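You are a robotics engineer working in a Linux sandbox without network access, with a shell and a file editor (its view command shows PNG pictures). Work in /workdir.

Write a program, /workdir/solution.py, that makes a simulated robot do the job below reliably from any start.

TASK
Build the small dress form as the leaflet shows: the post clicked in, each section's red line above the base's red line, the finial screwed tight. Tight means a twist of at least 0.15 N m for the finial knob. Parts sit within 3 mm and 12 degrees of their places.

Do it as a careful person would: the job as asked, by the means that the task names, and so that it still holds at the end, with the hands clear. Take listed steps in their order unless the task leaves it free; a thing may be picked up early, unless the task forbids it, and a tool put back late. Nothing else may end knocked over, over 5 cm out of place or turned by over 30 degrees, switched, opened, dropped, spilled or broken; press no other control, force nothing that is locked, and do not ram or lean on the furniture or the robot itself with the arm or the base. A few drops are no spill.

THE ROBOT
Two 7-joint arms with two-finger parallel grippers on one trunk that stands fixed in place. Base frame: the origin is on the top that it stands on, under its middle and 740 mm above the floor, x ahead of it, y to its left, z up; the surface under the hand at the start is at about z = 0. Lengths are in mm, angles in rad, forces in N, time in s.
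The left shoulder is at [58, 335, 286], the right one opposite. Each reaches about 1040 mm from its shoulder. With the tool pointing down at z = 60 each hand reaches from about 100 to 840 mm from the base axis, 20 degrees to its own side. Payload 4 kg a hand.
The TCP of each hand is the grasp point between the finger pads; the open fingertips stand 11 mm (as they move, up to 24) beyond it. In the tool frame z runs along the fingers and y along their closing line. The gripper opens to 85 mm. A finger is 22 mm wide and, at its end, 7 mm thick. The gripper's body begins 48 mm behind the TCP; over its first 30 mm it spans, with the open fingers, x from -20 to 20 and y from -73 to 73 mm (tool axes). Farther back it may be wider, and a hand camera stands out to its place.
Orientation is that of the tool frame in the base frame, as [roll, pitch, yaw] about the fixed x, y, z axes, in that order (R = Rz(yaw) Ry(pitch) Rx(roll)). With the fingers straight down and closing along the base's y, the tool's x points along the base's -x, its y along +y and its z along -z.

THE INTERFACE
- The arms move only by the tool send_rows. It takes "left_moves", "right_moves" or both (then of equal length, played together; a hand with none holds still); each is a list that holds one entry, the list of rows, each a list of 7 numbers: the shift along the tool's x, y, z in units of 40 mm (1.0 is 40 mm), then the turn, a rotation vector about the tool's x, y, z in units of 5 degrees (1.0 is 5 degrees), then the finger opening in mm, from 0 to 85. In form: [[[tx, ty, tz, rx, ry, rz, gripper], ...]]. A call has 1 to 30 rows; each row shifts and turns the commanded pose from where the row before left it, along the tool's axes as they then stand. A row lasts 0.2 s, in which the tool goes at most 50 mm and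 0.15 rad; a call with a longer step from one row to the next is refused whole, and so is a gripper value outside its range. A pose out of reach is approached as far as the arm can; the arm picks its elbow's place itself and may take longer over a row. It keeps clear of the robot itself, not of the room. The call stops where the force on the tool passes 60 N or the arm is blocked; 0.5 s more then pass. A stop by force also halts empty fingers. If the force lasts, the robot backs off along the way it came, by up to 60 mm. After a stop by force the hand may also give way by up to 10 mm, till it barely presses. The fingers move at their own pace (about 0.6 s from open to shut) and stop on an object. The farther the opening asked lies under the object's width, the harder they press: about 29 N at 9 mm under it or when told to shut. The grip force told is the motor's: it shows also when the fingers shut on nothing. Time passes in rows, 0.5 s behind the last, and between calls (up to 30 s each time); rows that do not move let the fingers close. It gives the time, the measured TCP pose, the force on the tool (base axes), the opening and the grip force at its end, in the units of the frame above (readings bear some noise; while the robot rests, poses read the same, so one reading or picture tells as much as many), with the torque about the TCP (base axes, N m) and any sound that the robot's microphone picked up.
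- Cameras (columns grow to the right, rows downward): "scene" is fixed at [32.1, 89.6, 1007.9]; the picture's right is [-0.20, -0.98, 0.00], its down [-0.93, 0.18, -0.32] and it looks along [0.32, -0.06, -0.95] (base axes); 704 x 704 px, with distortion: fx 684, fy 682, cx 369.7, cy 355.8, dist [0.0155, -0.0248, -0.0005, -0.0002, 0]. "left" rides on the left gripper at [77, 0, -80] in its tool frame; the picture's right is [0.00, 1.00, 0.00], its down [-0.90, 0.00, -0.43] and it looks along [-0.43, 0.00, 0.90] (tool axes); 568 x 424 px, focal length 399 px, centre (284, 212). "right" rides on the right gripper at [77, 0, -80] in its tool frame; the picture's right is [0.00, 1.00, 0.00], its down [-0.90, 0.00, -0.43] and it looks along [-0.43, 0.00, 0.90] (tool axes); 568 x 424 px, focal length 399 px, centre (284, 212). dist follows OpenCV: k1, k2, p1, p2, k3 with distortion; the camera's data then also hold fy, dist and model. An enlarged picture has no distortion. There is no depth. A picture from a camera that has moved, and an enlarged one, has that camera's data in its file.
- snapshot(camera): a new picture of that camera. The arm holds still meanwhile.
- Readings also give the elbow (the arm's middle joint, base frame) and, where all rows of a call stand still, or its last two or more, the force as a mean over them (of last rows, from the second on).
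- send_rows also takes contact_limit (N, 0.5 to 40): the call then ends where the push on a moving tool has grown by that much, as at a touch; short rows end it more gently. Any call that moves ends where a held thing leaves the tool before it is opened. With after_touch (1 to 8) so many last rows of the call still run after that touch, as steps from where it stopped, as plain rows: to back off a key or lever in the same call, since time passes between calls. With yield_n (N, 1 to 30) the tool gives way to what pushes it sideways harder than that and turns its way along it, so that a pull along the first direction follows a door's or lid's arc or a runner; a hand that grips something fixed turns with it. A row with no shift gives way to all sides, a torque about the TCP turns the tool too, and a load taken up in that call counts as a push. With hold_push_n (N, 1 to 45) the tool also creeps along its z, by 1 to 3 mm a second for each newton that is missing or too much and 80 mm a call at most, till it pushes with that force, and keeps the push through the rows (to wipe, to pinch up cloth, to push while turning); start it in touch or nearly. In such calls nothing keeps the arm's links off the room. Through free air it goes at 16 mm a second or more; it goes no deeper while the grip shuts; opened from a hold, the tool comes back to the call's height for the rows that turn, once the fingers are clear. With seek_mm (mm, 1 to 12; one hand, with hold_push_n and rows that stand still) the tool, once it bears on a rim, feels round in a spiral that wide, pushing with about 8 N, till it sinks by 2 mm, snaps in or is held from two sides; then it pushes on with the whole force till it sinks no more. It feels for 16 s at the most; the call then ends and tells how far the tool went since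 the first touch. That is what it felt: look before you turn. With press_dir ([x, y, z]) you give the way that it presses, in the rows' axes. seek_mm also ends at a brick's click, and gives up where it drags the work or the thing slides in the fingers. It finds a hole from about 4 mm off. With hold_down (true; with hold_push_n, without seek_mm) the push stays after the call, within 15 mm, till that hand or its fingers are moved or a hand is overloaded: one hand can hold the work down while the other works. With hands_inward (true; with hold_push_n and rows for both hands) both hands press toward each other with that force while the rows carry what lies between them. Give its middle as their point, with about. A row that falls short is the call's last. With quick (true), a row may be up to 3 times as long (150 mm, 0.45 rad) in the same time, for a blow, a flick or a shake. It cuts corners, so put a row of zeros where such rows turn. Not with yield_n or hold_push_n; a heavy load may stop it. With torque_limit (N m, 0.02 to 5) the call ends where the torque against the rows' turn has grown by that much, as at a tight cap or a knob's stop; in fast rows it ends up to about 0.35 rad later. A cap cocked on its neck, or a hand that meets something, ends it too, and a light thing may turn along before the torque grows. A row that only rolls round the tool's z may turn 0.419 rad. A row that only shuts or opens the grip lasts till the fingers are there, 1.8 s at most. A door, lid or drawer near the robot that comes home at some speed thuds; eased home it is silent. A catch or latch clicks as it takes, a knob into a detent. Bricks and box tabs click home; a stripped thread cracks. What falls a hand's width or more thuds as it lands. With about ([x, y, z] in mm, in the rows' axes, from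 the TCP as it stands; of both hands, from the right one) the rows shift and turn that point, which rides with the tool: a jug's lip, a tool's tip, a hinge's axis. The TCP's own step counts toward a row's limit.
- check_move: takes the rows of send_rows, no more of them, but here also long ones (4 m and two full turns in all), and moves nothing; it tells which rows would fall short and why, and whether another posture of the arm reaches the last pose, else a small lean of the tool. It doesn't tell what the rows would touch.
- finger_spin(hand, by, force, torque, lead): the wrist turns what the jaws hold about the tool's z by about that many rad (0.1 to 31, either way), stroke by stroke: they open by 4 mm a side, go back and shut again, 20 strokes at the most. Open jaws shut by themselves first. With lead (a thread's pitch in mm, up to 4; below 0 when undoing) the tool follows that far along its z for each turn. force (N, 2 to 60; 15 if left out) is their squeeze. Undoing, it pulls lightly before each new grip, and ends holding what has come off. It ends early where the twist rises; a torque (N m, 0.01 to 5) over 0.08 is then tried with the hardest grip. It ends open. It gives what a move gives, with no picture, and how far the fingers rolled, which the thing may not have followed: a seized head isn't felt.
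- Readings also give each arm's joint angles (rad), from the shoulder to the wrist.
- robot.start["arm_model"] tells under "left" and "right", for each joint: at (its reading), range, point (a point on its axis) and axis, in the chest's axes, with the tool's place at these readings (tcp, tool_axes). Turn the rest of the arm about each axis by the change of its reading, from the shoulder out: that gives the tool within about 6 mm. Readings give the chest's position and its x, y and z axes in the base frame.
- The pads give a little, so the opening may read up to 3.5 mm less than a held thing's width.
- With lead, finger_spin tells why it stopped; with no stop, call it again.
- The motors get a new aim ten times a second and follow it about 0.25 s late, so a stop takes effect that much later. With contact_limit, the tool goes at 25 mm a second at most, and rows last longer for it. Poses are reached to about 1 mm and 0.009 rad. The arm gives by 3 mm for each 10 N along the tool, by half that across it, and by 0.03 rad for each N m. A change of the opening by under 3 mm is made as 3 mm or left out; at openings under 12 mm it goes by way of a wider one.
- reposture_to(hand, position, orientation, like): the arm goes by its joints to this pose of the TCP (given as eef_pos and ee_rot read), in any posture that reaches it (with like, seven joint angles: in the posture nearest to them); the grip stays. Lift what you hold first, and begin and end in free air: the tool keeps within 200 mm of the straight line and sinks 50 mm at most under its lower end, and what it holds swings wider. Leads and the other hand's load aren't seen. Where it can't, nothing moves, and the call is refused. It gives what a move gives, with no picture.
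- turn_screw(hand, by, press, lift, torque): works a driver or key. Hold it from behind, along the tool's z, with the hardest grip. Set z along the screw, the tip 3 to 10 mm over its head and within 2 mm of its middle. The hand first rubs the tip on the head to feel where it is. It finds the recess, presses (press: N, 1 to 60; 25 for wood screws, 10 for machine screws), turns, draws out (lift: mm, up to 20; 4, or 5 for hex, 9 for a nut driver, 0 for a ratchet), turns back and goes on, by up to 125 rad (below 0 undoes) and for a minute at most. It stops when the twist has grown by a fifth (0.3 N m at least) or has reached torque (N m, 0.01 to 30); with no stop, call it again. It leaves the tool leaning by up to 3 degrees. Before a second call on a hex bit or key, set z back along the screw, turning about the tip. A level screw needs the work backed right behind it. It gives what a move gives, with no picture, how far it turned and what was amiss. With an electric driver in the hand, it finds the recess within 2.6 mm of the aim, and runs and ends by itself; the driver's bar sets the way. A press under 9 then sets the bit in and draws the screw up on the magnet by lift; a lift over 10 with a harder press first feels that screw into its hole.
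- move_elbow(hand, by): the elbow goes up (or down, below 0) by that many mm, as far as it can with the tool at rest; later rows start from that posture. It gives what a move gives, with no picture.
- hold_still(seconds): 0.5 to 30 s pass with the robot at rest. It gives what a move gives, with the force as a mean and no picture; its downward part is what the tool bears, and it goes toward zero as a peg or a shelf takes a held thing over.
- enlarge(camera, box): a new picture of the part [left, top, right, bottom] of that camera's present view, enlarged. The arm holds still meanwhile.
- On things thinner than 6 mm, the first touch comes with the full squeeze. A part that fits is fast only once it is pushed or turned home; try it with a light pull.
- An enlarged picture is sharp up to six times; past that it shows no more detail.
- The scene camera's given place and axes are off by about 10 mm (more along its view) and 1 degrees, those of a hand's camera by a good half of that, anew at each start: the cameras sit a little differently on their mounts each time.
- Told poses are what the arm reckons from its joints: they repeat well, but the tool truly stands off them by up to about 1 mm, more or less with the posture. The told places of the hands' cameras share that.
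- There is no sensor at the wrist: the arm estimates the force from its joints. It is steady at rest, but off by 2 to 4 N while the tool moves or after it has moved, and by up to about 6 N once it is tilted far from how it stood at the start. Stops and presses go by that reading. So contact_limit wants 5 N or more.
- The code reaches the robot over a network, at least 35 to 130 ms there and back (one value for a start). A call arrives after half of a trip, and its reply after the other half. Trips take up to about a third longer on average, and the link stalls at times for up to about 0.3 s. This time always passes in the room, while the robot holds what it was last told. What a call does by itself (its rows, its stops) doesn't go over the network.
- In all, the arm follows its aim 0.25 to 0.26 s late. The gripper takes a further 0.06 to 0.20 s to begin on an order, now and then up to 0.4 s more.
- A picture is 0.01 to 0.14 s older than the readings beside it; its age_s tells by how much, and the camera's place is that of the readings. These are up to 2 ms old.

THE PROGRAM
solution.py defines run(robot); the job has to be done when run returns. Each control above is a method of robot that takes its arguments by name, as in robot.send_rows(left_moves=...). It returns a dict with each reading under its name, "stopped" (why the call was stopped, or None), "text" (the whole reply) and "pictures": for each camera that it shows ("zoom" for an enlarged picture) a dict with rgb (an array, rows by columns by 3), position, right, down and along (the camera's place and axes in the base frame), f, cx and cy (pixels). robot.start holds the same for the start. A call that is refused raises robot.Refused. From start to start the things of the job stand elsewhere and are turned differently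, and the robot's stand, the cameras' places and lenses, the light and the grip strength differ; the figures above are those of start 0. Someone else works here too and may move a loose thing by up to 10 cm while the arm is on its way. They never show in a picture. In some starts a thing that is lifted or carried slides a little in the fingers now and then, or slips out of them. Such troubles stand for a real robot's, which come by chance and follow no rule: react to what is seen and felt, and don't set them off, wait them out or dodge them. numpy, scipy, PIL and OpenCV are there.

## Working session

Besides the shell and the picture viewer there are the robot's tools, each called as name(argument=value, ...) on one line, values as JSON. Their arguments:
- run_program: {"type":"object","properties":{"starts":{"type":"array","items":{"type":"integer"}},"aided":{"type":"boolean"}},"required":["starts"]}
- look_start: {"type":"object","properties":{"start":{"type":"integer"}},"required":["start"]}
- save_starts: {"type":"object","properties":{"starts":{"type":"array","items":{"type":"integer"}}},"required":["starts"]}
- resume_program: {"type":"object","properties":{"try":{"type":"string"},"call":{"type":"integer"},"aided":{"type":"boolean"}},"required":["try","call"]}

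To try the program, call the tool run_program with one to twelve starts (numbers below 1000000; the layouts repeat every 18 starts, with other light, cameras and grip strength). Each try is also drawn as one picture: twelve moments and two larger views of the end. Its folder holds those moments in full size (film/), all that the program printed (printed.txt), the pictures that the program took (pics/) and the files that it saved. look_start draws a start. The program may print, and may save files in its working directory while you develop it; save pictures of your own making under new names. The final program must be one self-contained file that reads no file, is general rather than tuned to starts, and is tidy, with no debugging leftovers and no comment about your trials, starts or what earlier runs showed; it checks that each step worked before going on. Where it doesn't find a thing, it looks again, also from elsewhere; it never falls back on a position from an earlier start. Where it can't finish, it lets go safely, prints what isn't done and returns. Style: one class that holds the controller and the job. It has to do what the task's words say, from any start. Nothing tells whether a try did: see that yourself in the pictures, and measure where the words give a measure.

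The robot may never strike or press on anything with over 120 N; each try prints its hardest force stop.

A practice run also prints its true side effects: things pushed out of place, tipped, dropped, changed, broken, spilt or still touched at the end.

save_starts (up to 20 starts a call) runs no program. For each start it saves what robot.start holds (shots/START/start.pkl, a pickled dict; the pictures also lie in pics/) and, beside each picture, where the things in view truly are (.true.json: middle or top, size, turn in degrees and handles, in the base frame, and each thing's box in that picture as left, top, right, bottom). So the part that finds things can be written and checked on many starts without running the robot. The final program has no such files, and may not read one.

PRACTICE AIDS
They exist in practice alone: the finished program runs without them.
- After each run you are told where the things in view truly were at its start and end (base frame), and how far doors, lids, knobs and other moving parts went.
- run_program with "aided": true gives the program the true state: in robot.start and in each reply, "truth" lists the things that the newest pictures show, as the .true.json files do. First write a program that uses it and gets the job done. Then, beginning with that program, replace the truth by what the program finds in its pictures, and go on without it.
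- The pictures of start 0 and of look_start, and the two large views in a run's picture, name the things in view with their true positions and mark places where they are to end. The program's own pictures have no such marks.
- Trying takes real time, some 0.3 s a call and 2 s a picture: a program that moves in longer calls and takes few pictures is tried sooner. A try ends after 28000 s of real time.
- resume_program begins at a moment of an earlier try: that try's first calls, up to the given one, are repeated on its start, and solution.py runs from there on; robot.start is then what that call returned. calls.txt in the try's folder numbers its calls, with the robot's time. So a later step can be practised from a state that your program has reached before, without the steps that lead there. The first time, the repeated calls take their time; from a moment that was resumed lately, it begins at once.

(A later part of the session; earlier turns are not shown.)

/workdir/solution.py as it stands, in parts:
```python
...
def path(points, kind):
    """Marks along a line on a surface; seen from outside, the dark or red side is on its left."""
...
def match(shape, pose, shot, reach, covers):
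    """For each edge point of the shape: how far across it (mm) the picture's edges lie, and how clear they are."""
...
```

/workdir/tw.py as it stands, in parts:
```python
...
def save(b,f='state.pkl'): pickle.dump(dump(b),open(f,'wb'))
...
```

run_program(starts=[154,155,156,157,158,184,186,219,221,223,224,225])

```text
start 154: the program ran to its end; ended at 1988 s after 829 calls; force stops 0; side effects: none; picture: runs/079_start154/film.png
truly, at the start (base frame, mm): dress form base middle [405.0, -90.0, 14.0], turned -94.0 degrees; hip section middle [237.0, 234.0, 32.0], turned 40.0 degrees; waist section middle [404.0, 172.0, 32.0], turned 5.0 degrees; bust section middle [252.0, 144.0, 30.0], turned -171.0 degrees; shoulder section middle [441.0, 278.0, 33.0], turned -178.0 degrees; neck disc middle [259.0, -249.0, 14.0], turned -21.0 degrees; form post middle [385.0, -371.0, 27.0], turned -3.0 degrees; finial knob middle [565.0, -430.0, 14.0], turned -13.0 degrees; dress form leaflet middle [607.0, -60.0, 133.0], turned -89.0 degrees; torso parts board middle [346.0, 191.0, 5.0], turned -84.0 degrees; post parts board middle [340.0, -368.0, 14.0], turned -93.0 degrees; blue sample shorts middle [350.0, 443.0, 31.0], its own corners (two of the hem, then the upper outer ends) [[308.0, 403.0, 1.0], [435.0, 431.0, 2.0], [400.0, 480.0, 2.0], [264.0, 490.0, 1.0]], the middle of its top edge [353.0, 551.0, 4.0], 23% lying open
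truly, at the end (base frame, mm): dress form base middle [407.0, -84.0, 14.0], turned -94.0 degrees; hip section middle [408.0, -84.0, 77.0], turned -94.0 degrees; waist section middle [407.0, -84.0, 122.0], turned -96.0 degrees; bust section middle [404.0, -83.0, 165.0], turned -97.0 degrees; shoulder section middle [406.0, -84.0, 210.0], turned -96.0 degrees; neck disc middle [406.0, -84.0, 239.0], turned -96.0 degrees; form post middle [407.0, -84.0, 132.0], turned 84.0 degrees; finial knob middle [407.0, -84.0, 261.0], turned 75.0 degrees; blue sample shorts middle [350.0, 443.0, 31.0], its own corners (two of the hem, then the upper outer ends) [[308.0, 403.0, 1.0], [435.0, 431.0, 2.0], [400.0, 480.0, 2.0], [264.0, 490.0, 1.0]], the middle of its top edge [353.0, 551.0, 4.0], 23% lying open; post parts board middle [340.0, -368.0, 14.0], turned -94.0 degrees
bust: it does not go into its place; trying again
The dress form is built.

start 155: the program ran to its end; ended at 1516 s after 612 calls; force stops 0; side effects: none; picture: runs/079_start155/film.png
truly, at the start (base frame, mm): dress form base middle [351.0, -42.0, 14.0], turned -11.0 degrees; hip section middle [253.0, 334.0, 32.0], turned -136.0 degrees; waist section middle [302.0, 178.0, 32.0], turned -135.0 degrees; bust section middle [197.0, 178.0, 27.0], turned 80.0 degrees; shoulder section middle [457.0, 262.0, 30.0], turned -105.0 degrees; neck disc middle [220.0, -388.0, 14.0], turned 72.0 degrees; form post middle [330.0, -331.0, 27.0], turned -19.0 degrees; finial knob middle [235.0, -248.0, 22.0], turned 58.0 degrees; dress form leaflet middle [562.0, -40.0, 133.0], turned -90.0 degrees; post parts board middle [287.0, -316.0, 14.0], turned -109.0 degrees; torso parts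 board middle [324.0, 219.0, 5.0], turned -97.0 degrees; blue sample shorts middle [299.0, 493.0, 31.0], its own corners (two of the hem, then the upper outer ends) [[258.0, 453.0, 1.0], [385.0, 481.0, 2.0], [349.0, 530.0, 2.0], [214.0, 540.0, 1.0]], the middle of its top edge [303.0, 601.0, 4.0], 23% lying open
truly, at the end (base frame, mm): dress form base middle [351.0, -42.0, 14.0], turned -11.0 degrees; hip section middle [351.0, -41.0, 77.0], turned -14.0 degrees; waist section middle [351.0, -42.0, 122.0], turned -14.0 degrees; bust section middle [351.0, -44.0, 165.0], turned -13.0 degrees; shoulder section middle [352.0, -42.0, 210.0], turned -14.0 degrees; neck disc middle [352.0, -42.0, 239.0], turned 103.0 degrees; form post middle [351.0, -42.0, 132.0], turned 166.0 degrees; finial knob middle [351.0, -42.0, 261.0], turned 91.0 degrees; blue sample shorts middle [299.0, 493.0, 31.0], its own corners (two of the hem, then the upper outer ends) [[258.0, 453.0, 1.0], [385.0, 481.0, 2.0], [349.0, 530.0, 2.0], [214.0, 540.0, 1.0]], the middle of its top edge [303.0, 601.0, 4.0], 23% lying open
The dress form is built.

start 156: the program ran to its end; ended at 1626 s after 655 calls; force stops 0; side effects: none; picture: runs/079_start156/film.png
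truly, at the start (base frame, mm): dress form base middle [310.0, -34.0, 14.0], turned 12.0 degrees; hip section middle [197.0, 297.0, 32.0], turned 5.0 degrees; waist section middle [373.0, 175.0, 32.0], turned 178.0 degrees; bust section middle [323.0, 313.0, 30.0], turned 74.0 degrees; shoulder section middle [436.0, 305.0, 30.0], turned 33.0 degrees; neck disc middle [271.0, -417.0, 14.0], turned 112.0 degrees; finial knob middle [221.0, -202.0, 22.0], turned -95.0 degrees; dress form leaflet middle [550.0, -42.0, 133.0], turned -87.0 degrees; torso parts board middle [302.0, 210.0, 5.0], turned -90.0 degrees; post parts board middle [281.0, -313.0, 14.0], turned -92.0 degrees; blue sample shorts middle [299.0, 493.0, 31.0], its own corners (two of the hem, then the upper outer ends) [[258.0, 453.0, 1.0], [385.0, 481.0, 2.0], [349.0, 530.0, 2.0], [214.0, 540.0, 1.0]], the middle of its top edge [303.0, 601.0, 4.0], 23% lying open
truly, at the end (base frame, mm): dress form base middle [310.0, -34.0, 14.0], turned 12.0 degrees; hip section middle [310.0, -33.0, 77.0], turned 9.0 degrees; waist section middle [310.0, -35.0, 122.0], turned 9.0 degrees; bust section middle [311.0, -37.0, 165.0], turned 9.0 degrees; shoulder section middle [311.0, -35.0, 210.0], turned 9.0 degrees; neck disc middle [311.0, -34.0, 239.0], turned 86.0 degrees; form post middle [310.0, -34.0, 132.0], turned -171.0 degrees; finial knob middle [310.0, -34.0, 261.0], turned -91.0 degrees; blue sample shorts middle [299.0, 493.0, 31.0], its own corners (two of the hem, then the upper outer ends) [[258.0, 453.0, 1.0], [385.0, 481.0, 2.0], [349.0, 530.0, 2.0], [214.0, 540.0, 1.0]], the middle of its top edge [303.0, 601.0, 4.0], 23% lying open
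disc: it is no longer where it was; trying again
The dress form is built.

start 157: the program ran to its end; ended at 1452 s after 618 calls; force stops 0; side effects: none; picture: runs/079_start157/film.png
truly, at the start (base frame, mm): dress form base middle [255.0, 12.0, 14.0], turned -104.0 degrees; hip section middle [256.0, 220.0, 32.0], turned 70.0 degrees; waist section middle [351.0, 213.0, 32.0], turned 172.0 degrees; bust section middle [124.0, 204.0, 27.0], turned 66.0 degrees; shoulder section middle [338.0, 383.0, 33.0], turned -143.0 degrees; neck disc middle [163.0, -277.0, 14.0], turned -153.0 degrees; form post middle [293.0, -249.0, 27.0], turned -3.0 degrees; finial knob middle [342.0, -205.0, 22.0], turned -68.0 degrees; dress form leaflet middle [504.0, -69.0, 133.0], turned -89.0 degrees; blue sample shorts middle [250.0, 543.0, 31.0], its own corners (two of the hem, then the upper outer ends) [[208.0, 503.0, 1.0], [335.0, 531.0, 2.0], [300.0, 580.0, 2.0], [164.0, 590.0, 1.0]], the middle of its top edge [253.0, 651.0, 4.0], 23% lying open; torso parts board middle [252.0, 260.0, 5.0], turned -90.0 degrees; post parts board middle [248.0, -246.0, 14.0], turned -93.0 degrees
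truly, at the end (base frame, mm): dress form base middle [255.0, 12.0, 14.0], turned -104.0 degrees; hip section middle [256.0, 11.0, 77.0], turned -104.0 degrees; waist section middle [255.0, 12.0, 122.0], turned -104.0 degrees; bust section middle [252.0, 12.0, 165.0], turned -105.0 degrees; shoulder section middle [254.0, 12.0, 210.0], turned -107.0 degrees; neck disc middle [255.0, 12.0, 239.0], turned -118.0 degrees; finial knob middle [255.0, 12.0, 261.0], turned -44.0 degrees; blue sample shorts middle [250.0, 543.0, 31.0], its own corners (two of the hem, then the upper outer ends) [[208.0, 503.0, 1.0], [335.0, 531.0, 2.0], [300.0, 580.0, 2.0], [164.0, 590.0, 1.0]], the middle of its top edge [253.0, 651.0, 4.0], 23% lying open
The dress form is built.

start 158: the program ran to its end; ended at 2287 s after 951 calls; force stops 0; side effects: none; picture: runs/079_start158/film.png
truly, at the start (base frame, mm): dress form base middle [353.0, -133.0, 14.0], turned -17.0 degrees; hip section middle [427.0, 158.0, 32.0], turned 17.0 degrees; waist section middle [269.0, 115.0, 32.0], turned -170.0 degrees; bust section middle [319.0, 210.0, 30.0], turned 166.0 degrees; shoulder section middle [459.0, 252.0, 32.0], turned -173.0 degrees; neck disc middle [248.0, -347.0, 14.0], turned 108.0 degrees; form post middle [390.0, -387.0, 27.0], turned 3.0 degrees; finial knob middle [259.0, -474.0, 22.0], turned 165.0 degrees; dress form leaflet middle [605.0, -136.0, 133.0], turned -90.0 degrees; torso parts board middle [340.0, 128.0, 5.0], turned -92.0 degrees; post parts board middle [345.0, -389.0, 14.0], turned -87.0 degrees; blue sample shorts middle [349.0, 393.0, 31.0], its own corners (two of the hem, then the upper outer ends) [[308.0, 353.0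, 1.0], [435.0, 381.0, 2.0], [400.0, 430.0, 2.0], [264.0, 440.0, 1.0]], the middle of its top edge [353.0, 501.0, 4.0], 23% lying open
truly, at the end (base frame, mm): dress form base middle [353.0, -133.0, 14.0], turned -17.0 degrees; hip section middle [354.0, -133.0, 77.0], turned -20.0 degrees; waist section middle [354.0, -134.0, 122.0], turned -20.0 degrees; bust section middle [353.0, -136.0, 165.0], turned -20.0 degrees; shoulder section middle [354.0, -134.0, 210.0], turned -19.0 degrees; neck disc middle [354.0, -133.0, 239.0], turned 18.0 degrees; form post middle [353.0, -133.0, 132.0], turned -19.0 degrees; finial knob middle [353.0, -133.0, 261.0], turned 40.0 degrees; blue sample shorts middle [349.0, 393.0, 31.0], its own corners (two of the hem, then the upper outer ends) [[308.0, 353.0, 1.0], [435.0, 381.0, 2.0], [400.0, 430.0, 2.0], [264.0, 440.0, 1.0]], the middle of its top edge [353.0, 501.0, 4.0], 23% lying open; post parts board middle [345.0, -390.0, 14.0], turned -86.0 degrees
hip: it slipped out of the fingers; trying again
waist: it is no longer where it was; trying again
finial: it slipped out of the fingers; trying again
The dress form is built.

start 184: the program ran to its end; ended at 1609 s after 696 calls; force stops 0; side effects: none; picture: runs/079_start184/film.png
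truly, at the start (base frame, mm): dress form base middle [356.0, -33.0, 14.0], turned -102.0 degrees; hip section middle [204.0, 288.0, 32.0], turned 80.0 degrees; waist section middle [369.0, 165.0, 32.0], turned -99.0 degrees; bust section middle [194.0, 169.0, 29.0], turned -178.0 degrees; shoulder section middle [402.0, 292.0, 33.0], turned -7.0 degrees; neck disc middle [218.0, -180.0, 14.0], turned -25.0 degrees; form post middle [321.0, -329.0, 27.0], turned -10.0 degrees; finial knob middle [452.0, -384.0, 14.0], turned 23.0 degrees; torso parts board middle [308.0, 227.0, 5.0], turned -84.0 degrees; dress form leaflet middle [568.0, -55.0, 133.0], turned -89.0 degrees; blue sample shorts middle [300.0, 493.0, 31.0], its own corners (two of the hem, then the upper outer ends) [[258.0, 453.0, 1.0], [385.0, 481.0, 2.0], [350.0, 530.0, 2.0], [214.0, 540.0, 1.0]], the middle of its top edge [303.0, 601.0, 4.0], 23% lying open; post parts board middle [277.0, -322.0, 14.0], turned -100.0 degrees
truly, at the end (base frame, mm): dress form base middle [356.0, -33.0, 14.0], turned -102.0 degrees; hip section middle [357.0, -34.0, 77.0], turned -104.0 degrees; waist section middle [356.0, -33.0, 122.0], turned -104.0 degrees; bust section middle [354.0, -32.0, 165.0], turned -102.0 degrees; shoulder section middle [356.0, -33.0, 210.0], turned -105.0 degrees; neck disc middle [356.0, -32.0, 239.0], turned -24.0 degrees; finial knob middle [356.0, -33.0, 261.0], turned -63.0 degrees; blue sample shorts middle [300.0, 493.0, 31.0], its own corners (two of the hem, then the upper outer ends) [[258.0, 453.0, 1.0], [385.0, 481.0, 2.0], [350.0, 530.0, 2.0], [214.0, 540.0, 1.0]], the middle of its top edge [303.0, 601.0, 4.0], 23% lying open
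hip: it slipped out of the fingers; trying again
finial: it slipped out of the fingers; trying again
The dress form is built.

start 186: the program ran to its end; ended at 2062 s after 853 calls; force stops 0; side effects: none; picture: runs/079_start186/film.png
truly, at the start (base frame, mm): dress form base middle [370.0, 59.0, 14.0], turned -98.0 degrees; hip section middle [304.0, 313.0, 32.0], turned -101.0 degrees; waist section middle [402.0, 250.0, 32.0], turned 24.0 degrees; bust section middle [210.0, 267.0, 26.0], turned -115.0 degrees; shoulder section middle [463.0, 372.0, 31.0], turned 4.0 degrees; neck disc middle [452.0, -66.0, 12.0], turned -66.0 degrees; form post middle [411.0, -199.0, 27.0], turned 9.0 degrees; torso parts board middle [340.0, 298.0, 5.0], turned -90.0 degrees; dress form leaflet middle [609.0, 70.0, 133.0], turned -87.0 degrees; post parts board middle [366.0, -206.0, 14.0], turned -81.0 degrees; blue sample shorts middle [350.0, 593.0, 31.0], its own corners (two of the hem, then the upper outer ends) [[308.0, 553.0, 1.0], [435.0, 581.0, 2.0], [400.0, 630.0, 2.0], [264.0, 640.0, 1.0]], the middle of its top edge [353.0, 701.0, 4.0], 23% lying open
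truly, at the end (base frame, mm): dress form base middle [370.0, 59.0, 14.0], turned -98.0 degrees; hip section middle [371.0, 58.0, 77.0], turned -100.0 degrees; waist section middle [370.0, 60.0, 122.0], turned -101.0 degrees; bust section middle [367.0, 60.0, 165.0], turned -101.0 degrees; shoulder section middle [369.0, 60.0, 210.0], turned -101.0 degrees; neck disc middle [370.0, 59.0, 239.0], turned -61.0 degrees; form post middle [370.0, 59.0, 132.0], turned 79.0 degrees; finial knob middle [370.0, 59.0, 261.0], turned -114.0 degrees; blue sample shorts middle [350.0, 593.0, 31.0], its own corners (two of the hem, then the upper outer ends) [[308.0, 553.0, 1.0], [435.0, 581.0, 2.0], [400.0, 630.0, 2.0], [264.0, 640.0, 1.0]], the middle of its top edge [353.0, 701.0, 4.0], 23% lying open
waist: it slipped out of the fingers; trying again
waist: it is no longer where it was; trying again
disc: no hand can grip it where it lies; trying again
finial: it slipped out of the fingers; trying again
The dress form is built.

start 219: the program ran to its end; ended at 1679 s after 697 calls; force stops 0; side effects: none; picture: runs/079_start219/film.png
truly, at the start (base frame, mm): dress form base middle [221.0, -95.0, 14.0], turned 166.0 degrees; hip section middle [214.0, 281.0, 32.0], turned -2.0 degrees; waist section middle [316.0, 118.0, 32.0], turned -99.0 degrees; bust section middle [201.0, 90.0, 30.0], turned -25.0 degrees; shoulder section middle [351.0, 247.0, 33.0], turned 17.0 degrees; neck disc middle [212.0, -306.0, 14.0], turned 145.0 degrees; form post middle [275.0, -344.0, 27.0], turned 1.0 degrees; finial knob middle [171.0, -444.0, 22.0], turned 145.0 degrees; dress form leaflet middle [484.0, -108.0, 133.0], turned -88.0 degrees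; torso parts board middle [252.0, 160.0, 5.0], turned -90.0 degrees; post parts board middle [230.0, -345.0, 14.0], turned -89.0 degrees
truly, at the end (base frame, mm): dress form base middle [221.0, -95.0, 14.0], turned 166.0 degrees; hip section middle [221.0, -96.0, 77.0], turned 165.0 degrees; waist section middle [221.0, -95.0, 122.0], turned 161.0 degrees; bust section middle [221.0, -92.0, 165.0], turned 164.0 degrees; shoulder section middle [221.0, -94.0, 210.0], turned 165.0 degrees; neck disc middle [221.0, -95.0, 239.0], turned 128.0 degrees; finial knob middle [221.0, -95.0, 261.0], turned 76.0 degrees; blue sample shorts middle [249.0, 443.0, 31.0], its own corners (two of the hem, then the upper outer ends) [[208.0, 403.0, 1.0], [335.0, 431.0, 2.0], [300.0, 480.0, 2.0], [164.0, 490.0, 1.0]], the middle of its top edge [253.0, 551.0, 4.0], 23% lying open; post parts board middle [231.0, -345.0, 14.0], turned -89.0 degrees
The dress form is built.

start 221: the program ran to its end; ended at 1729 s after 696 calls; force stops 0; side effects: none; picture: runs/079_start221/film.png
truly, at the start (base frame, mm): dress form base middle [198.0, -42.0, 14.0], turned -164.0 degrees; hip section middle [228.0, 337.0, 32.0], turned 61.0 degrees; waist section middle [289.0, 147.0, 32.0], turned -50.0 degrees; bust section middle [182.0, 150.0, 30.0], turned 75.0 degrees; shoulder section middle [376.0, 286.0, 31.0], turned -153.0 degrees; neck disc middle [171.0, -382.0, 11.0], turned 93.0 degrees; form post middle [328.0, -333.0, 27.0], turned -6.0 degrees; finial knob middle [198.0, -320.0, 22.0], turned 26.0 degrees; dress form leaflet middle [518.0, -33.0, 133.0], turned -90.0 degrees; torso parts board middle [252.0, 210.0, 5.0], turned -90.0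 degrees; post parts board middle [283.0, -329.0, 14.0], turned -96.0 degrees
truly, at the end (base frame, mm): dress form base middle [198.0, -42.0, 14.0], turned -164.0 degrees; hip section middle [198.0, -43.0, 77.0], turned -166.0 degrees; waist section middle [197.0, -41.0, 122.0], turned -167.0 degrees; bust section middle [198.0, -39.0, 165.0], turned -166.0 degrees; shoulder section middle [198.0, -42.0, 210.0], turned -167.0 degrees; neck disc middle [198.0, -42.0, 239.0], turned 116.0 degrees; finial knob middle [198.0, -42.0, 261.0], turned -34.0 degrees; blue sample shorts middle [249.0, 493.0, 31.0], its own corners (two of the hem, then the upper outer ends) [[208.0, 453.0, 1.0], [335.0, 481.0, 2.0], [299.0, 530.0, 2.0], [164.0, 540.0, 1.0]], the middle of its top edge [253.0, 601.0, 4.0], 23% lying open; post parts board middle [283.0, -329.0, 14.0], turned -96.0 degrees
The dress form is built.

start 223: the program ran to its end; ended at 1920 s after 871 calls; force stops 0; side effects: none; picture: runs/079_start223/film.png
truly, at the start (base frame, mm): dress form base middle [319.0, 8.0, 14.0], turned -97.0 degrees; hip section middle [333.0, 249.0, 32.0], turned 84.0 degrees; waist section middle [426.0, 203.0, 29.0], turned 98.0 degrees; bust section middle [166.0, 201.0, 26.0], turned -19.0 degrees; shoulder section middle [340.0, 358.0, 33.0], turned 97.0 degrees; neck disc middle [299.0, -209.0, 14.0], turned -74.0 degrees; form post middle [347.0, -240.0, 27.0], turned 0.0 degrees; finial knob middle [149.0, -182.0, 13.0], turned 113.0 degrees; dress form leaflet middle [562.0, 10.0, 133.0], turned -90.0 degrees; post parts board middle [302.0, -240.0, 14.0], turned -90.0 degrees; torso parts board middle [302.0, 260.0, 5.0],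 turned -90.0 degrees; blue sample shorts middle [299.0, 543.0, 31.0], its own corners (two of the hem, then the upper outer ends) [[258.0, 503.0, 1.0], [385.0, 531.0, 2.0], [349.0, 580.0, 2.0], [214.0, 590.0, 1.0]], the middle of its top edge [303.0, 651.0, 4.0], 23% lying open
truly, at the end (base frame, mm): dress form base middle [319.0, 8.0, 14.0], turned -97.0 degrees; hip section middle [320.0, 8.0, 77.0], turned -101.0 degrees; waist section middle [319.0, 8.0, 122.0], turned -100.0 degrees; bust section middle [316.0, 9.0, 165.0], turned -100.0 degrees; shoulder section middle [319.0, 8.0, 210.0], turned -100.0 degrees; neck disc middle [319.0, 8.0, 239.0], turned -166.0 degrees; finial knob middle [319.0, 8.0, 261.0], turned 173.0 degrees; blue sample shorts middle [299.0, 543.0, 31.0], its own corners (two of the hem, then the upper outer ends) [[258.0, 503.0, 1.0], [385.0, 531.0, 2.0], [349.0, 580.0, 2.0], [214.0, 590.0, 1.0]], the middle of its top edge [303.0, 651.0, 4.0], 23% lying open
hip: it is no longer where it was; trying again
bust: it slipped out of the fingers; trying again
disc: it slipped out of the fingers; trying again
The dress form is built.

start 224: the program ran to its end; ended at 1649 s after 664 calls; force stops 0; side effects: none; picture: runs/079_start224/film.png
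truly, at the start (base frame, mm): dress form base middle [215.0, 55.0, 14.0], turned 165.0 degrees; hip section middle [187.0, 439.0, 32.0], turned -38.0 degrees; waist section middle [332.0, 260.0, 32.0], turned 20.0 degrees; bust section middle [200.0, 262.0, 30.0], turned -28.0 degrees; shoulder section middle [410.0, 388.0, 24.0], turned 141.0 degrees; neck disc middle [218.0, -160.0, 14.0], turned -104.0 degrees; form post middle [297.0, -190.0, 27.0], turned 0.0 degrees; dress form leaflet middle [514.0, 76.0, 133.0], turned -89.0 degrees; post parts board middle [252.0, -190.0, 14.0], turned -90.0 degrees; torso parts board middle [256.0, 329.0, 5.0], turned -93.0 degrees; blue sample shorts middle [249.0, 593.0, 31.0], its own corners (two of the hem, then the upper outer ends) [[208.0, 553.0, 1.0], [335.0, 581.0, 2.0], [299.0, 630.0, 2.0], [164.0, 640.0, 1.0]], the middle of its top edge [253.0, 701.0, 4.0], 23% lying open
truly, at the end (base frame, mm): dress form base middle [215.0, 55.0, 14.0], turned 166.0 degrees; hip section middle [215.0, 54.0, 77.0], turned 165.0 degrees; waist section middle [215.0, 55.0, 122.0], turned 163.0 degrees; bust section middle [216.0, 57.0, 165.0], turned 163.0 degrees; shoulder section middle [214.0, 55.0, 210.0], turned 164.0 degrees; neck disc middle [215.0, 55.0, 239.0], turned 1.0 degrees; finial knob middle [215.0, 55.0, 261.0], turned -121.0 degrees; blue sample shorts middle [249.0, 593.0, 31.0], its own corners (two of the hem, then the upper outer ends) [[208.0, 553.0, 1.0], [335.0, 581.0, 2.0], [299.0, 630.0, 2.0], [164.0, 640.0, 1.0]], the middle of its top edge [253.0, 701.0, 4.0], 23% lying open; torso parts board middle [256.0, 329.0, 5.0], turned -93.0 degrees
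The dress form is built.

start 225: the program ran to its end; ended at 1594 s after 662 calls; force stops 0; side effects: none; picture: runs/079_start225/film.png
truly, at the start (base frame, mm): dress form base middle [317.0, -36.0, 14.0], turned 66.0 degrees; hip section middle [298.0, 323.0, 32.0], turned 49.0 degrees; waist section middle [455.0, 166.0, 32.0], turned -75.0 degrees; bust section middle [259.0, 199.0, 29.0], turned 172.0 degrees; shoulder section middle [516.0, 298.0, 29.0], turned 83.0 degrees; neck disc middle [284.0, -214.0, 14.0], turned -64.0 degrees; form post middle [425.0, -297.0, 27.0], turned 1.0 degrees; finial knob middle [349.0, -391.0, 22.0], turned 94.0 degrees; dress form leaflet middle [612.0, -40.0, 133.0], turned -90.0 degrees; torso parts board middle [379.0, 218.0, 5.0], turned -94.0 degrees; blue sample shorts middle [349.0, 493.0, 31.0], its own corners (two of the hem, then the upper outer ends) [[308.0, 453.0, 1.0], [435.0, 481.0, 2.0], [399.0, 530.0, 2.0], [264.0, 540.0, 1.0]], the middle of its top edge [353.0, 601.0, 4.0], 23% lying open; post parts board middle [380.0, -298.0, 14.0], turned -89.0 degrees
truly, at the end (base frame, mm): dress form base middle [317.0, -36.0, 14.0], turned 66.0 degrees; hip section middle [316.0, -35.0, 77.0], turned 63.0 degrees; waist section middle [317.0, -36.0, 122.0], turned 64.0 degrees; bust section middle [319.0, -36.0, 165.0], turned 64.0 degrees; shoulder section middle [318.0, -36.0, 210.0], turned 66.0 degrees; neck disc middle [318.0, -36.0, 239.0], turned -98.0 degrees; form post middle [317.0, -36.0, 132.0], turned -116.0 degrees; finial knob middle [317.0, -36.0, 261.0], turned -55.0 degrees; blue sample shorts middle [349.0, 493.0, 31.0], its own corners (two of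 the hem, then the upper outer ends) [[308.0, 453.0, 1.0], [435.0, 481.0, 2.0], [399.0, 530.0, 2.0], [264.0, 540.0, 1.0]], the middle of its top edge [353.0, 601.0, 4.0], 23% lying open
waist: it is no longer where it was; trying again
The dress form is built.
```

```bash
cd /workdir && md5sum solution.py runs/079_start154/solution.py runs/078_start105/solution.py && python3 - <<'E'
import glob,os,re
from PIL import Image
ims=[]
for s in [154,155,156,157,158,184,186,219,221,223,224,225]:
    fs=sorted(glob.glob(f'runs/079_start{s}/pics/*.png'),key=lambda f:int(re.match(r'\d+',os.path.basename(f)).group()))
    ims.append(Image.open(fs[-1]).convert('RGB'))
W,H=400,300
sheet=Image.new('RGB',(W*4,H*3))
for i,m in enumerate(ims):
    m=m.copy(); m.thumbnail((W,H)); sheet.paste(m,((i%4)*W,(i//4)*H))
sheet.save('last079.png')
E
echo slips; cat runs/078_*/printed.txt runs/079_*/printed.txt | grep -c slipped; grep -l slipped runs/078_*/printed.txt runs/079_*/printed.txt | wc -l
cat runs/078_*/printed.txt runs/079_*/printed.txt | sed 's/^[a-z]*: //' | sort | uniq -c
awk '{p=$2; d=$2-q; q=$2; if ($4=="send_rows" && d>9) print $0, d}' runs/079_start154/calls.txt
```

```text
1b9db3f363f30590959ecb7a38dbf9d5  solution.py
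1b9db3f363f30590959ecb7a38dbf9d5  runs/079_start154/solution.py
1b9db3f363f30590959ecb7a38dbf9d5  runs/078_start105/solution.py
slips
13
7
     24 The dress form is built.
      1 it does not go into its place; trying again
     10 it is no longer where it was; trying again
     13 it slipped out of the fingers; trying again
      1 no hand can grip it where it lies; trying again
      1 the way on is barred; trying again
89 189.7 s send_rows 10.8
146 307.5 s send_rows 11.6
290 583.3 s send_rows 9.1
324 669.5 s send_rows 17.1
392 826.6 s send_rows 13.1
396 847.4 s send_rows 17.2
400 868.6 s send_rows 17.2
439 981.5 s send_rows 11.7
474 1083.3 s send_rows 11.8
478 1096.6 s send_rows 9.3
650 1442.0 s send_rows 17.2
723 1603.8 s send_rows 17.3
770 1690.4 s send_rows 18.5
```

View /workdir/last079.png

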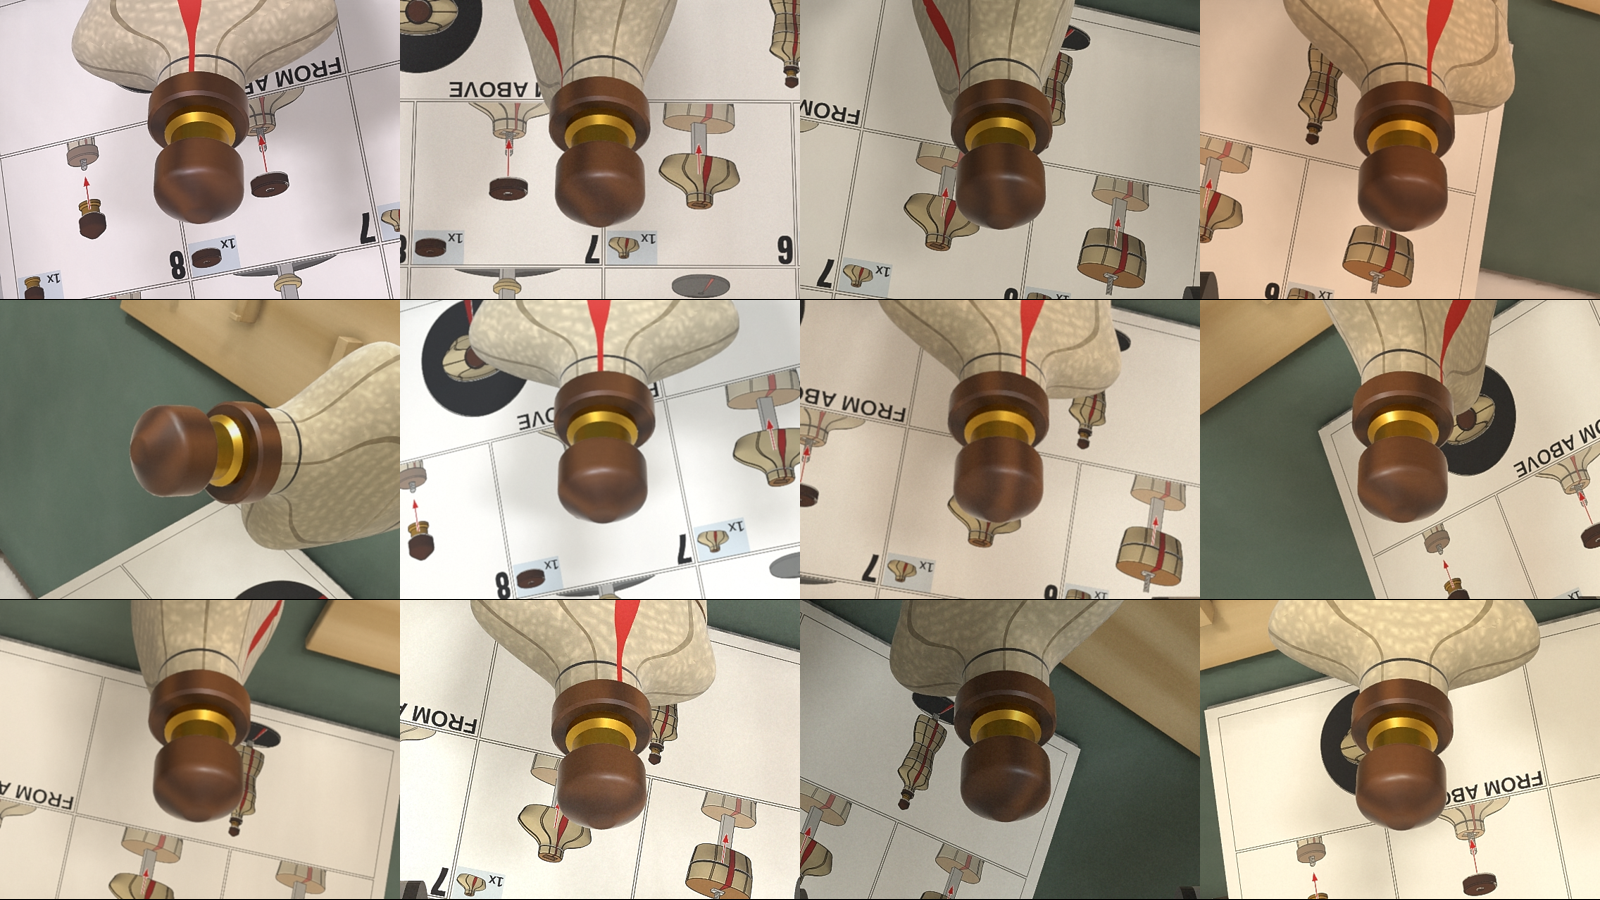

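View /workdir/runs/079_start154/film.png

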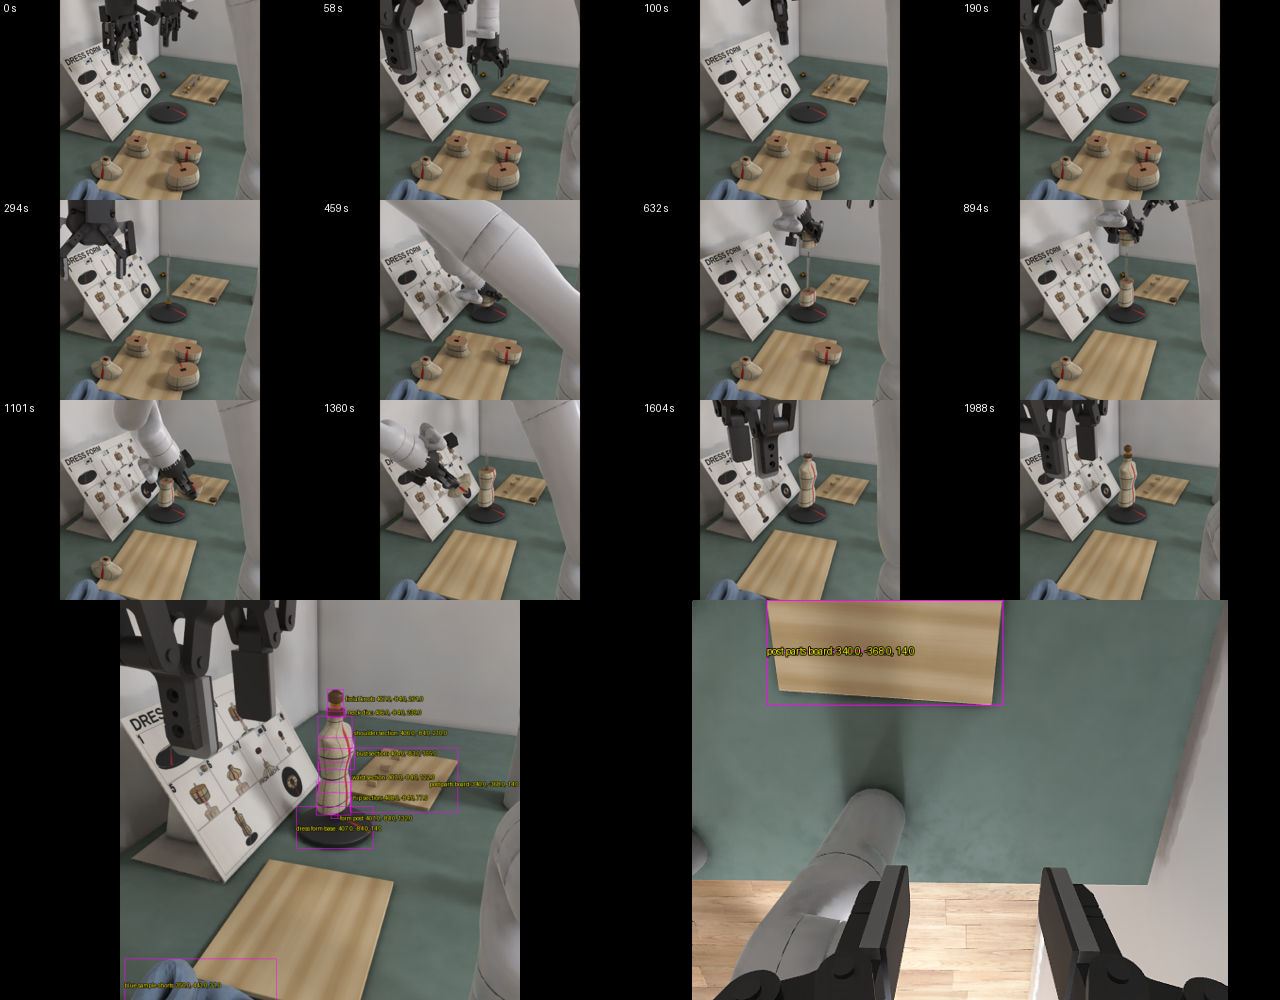

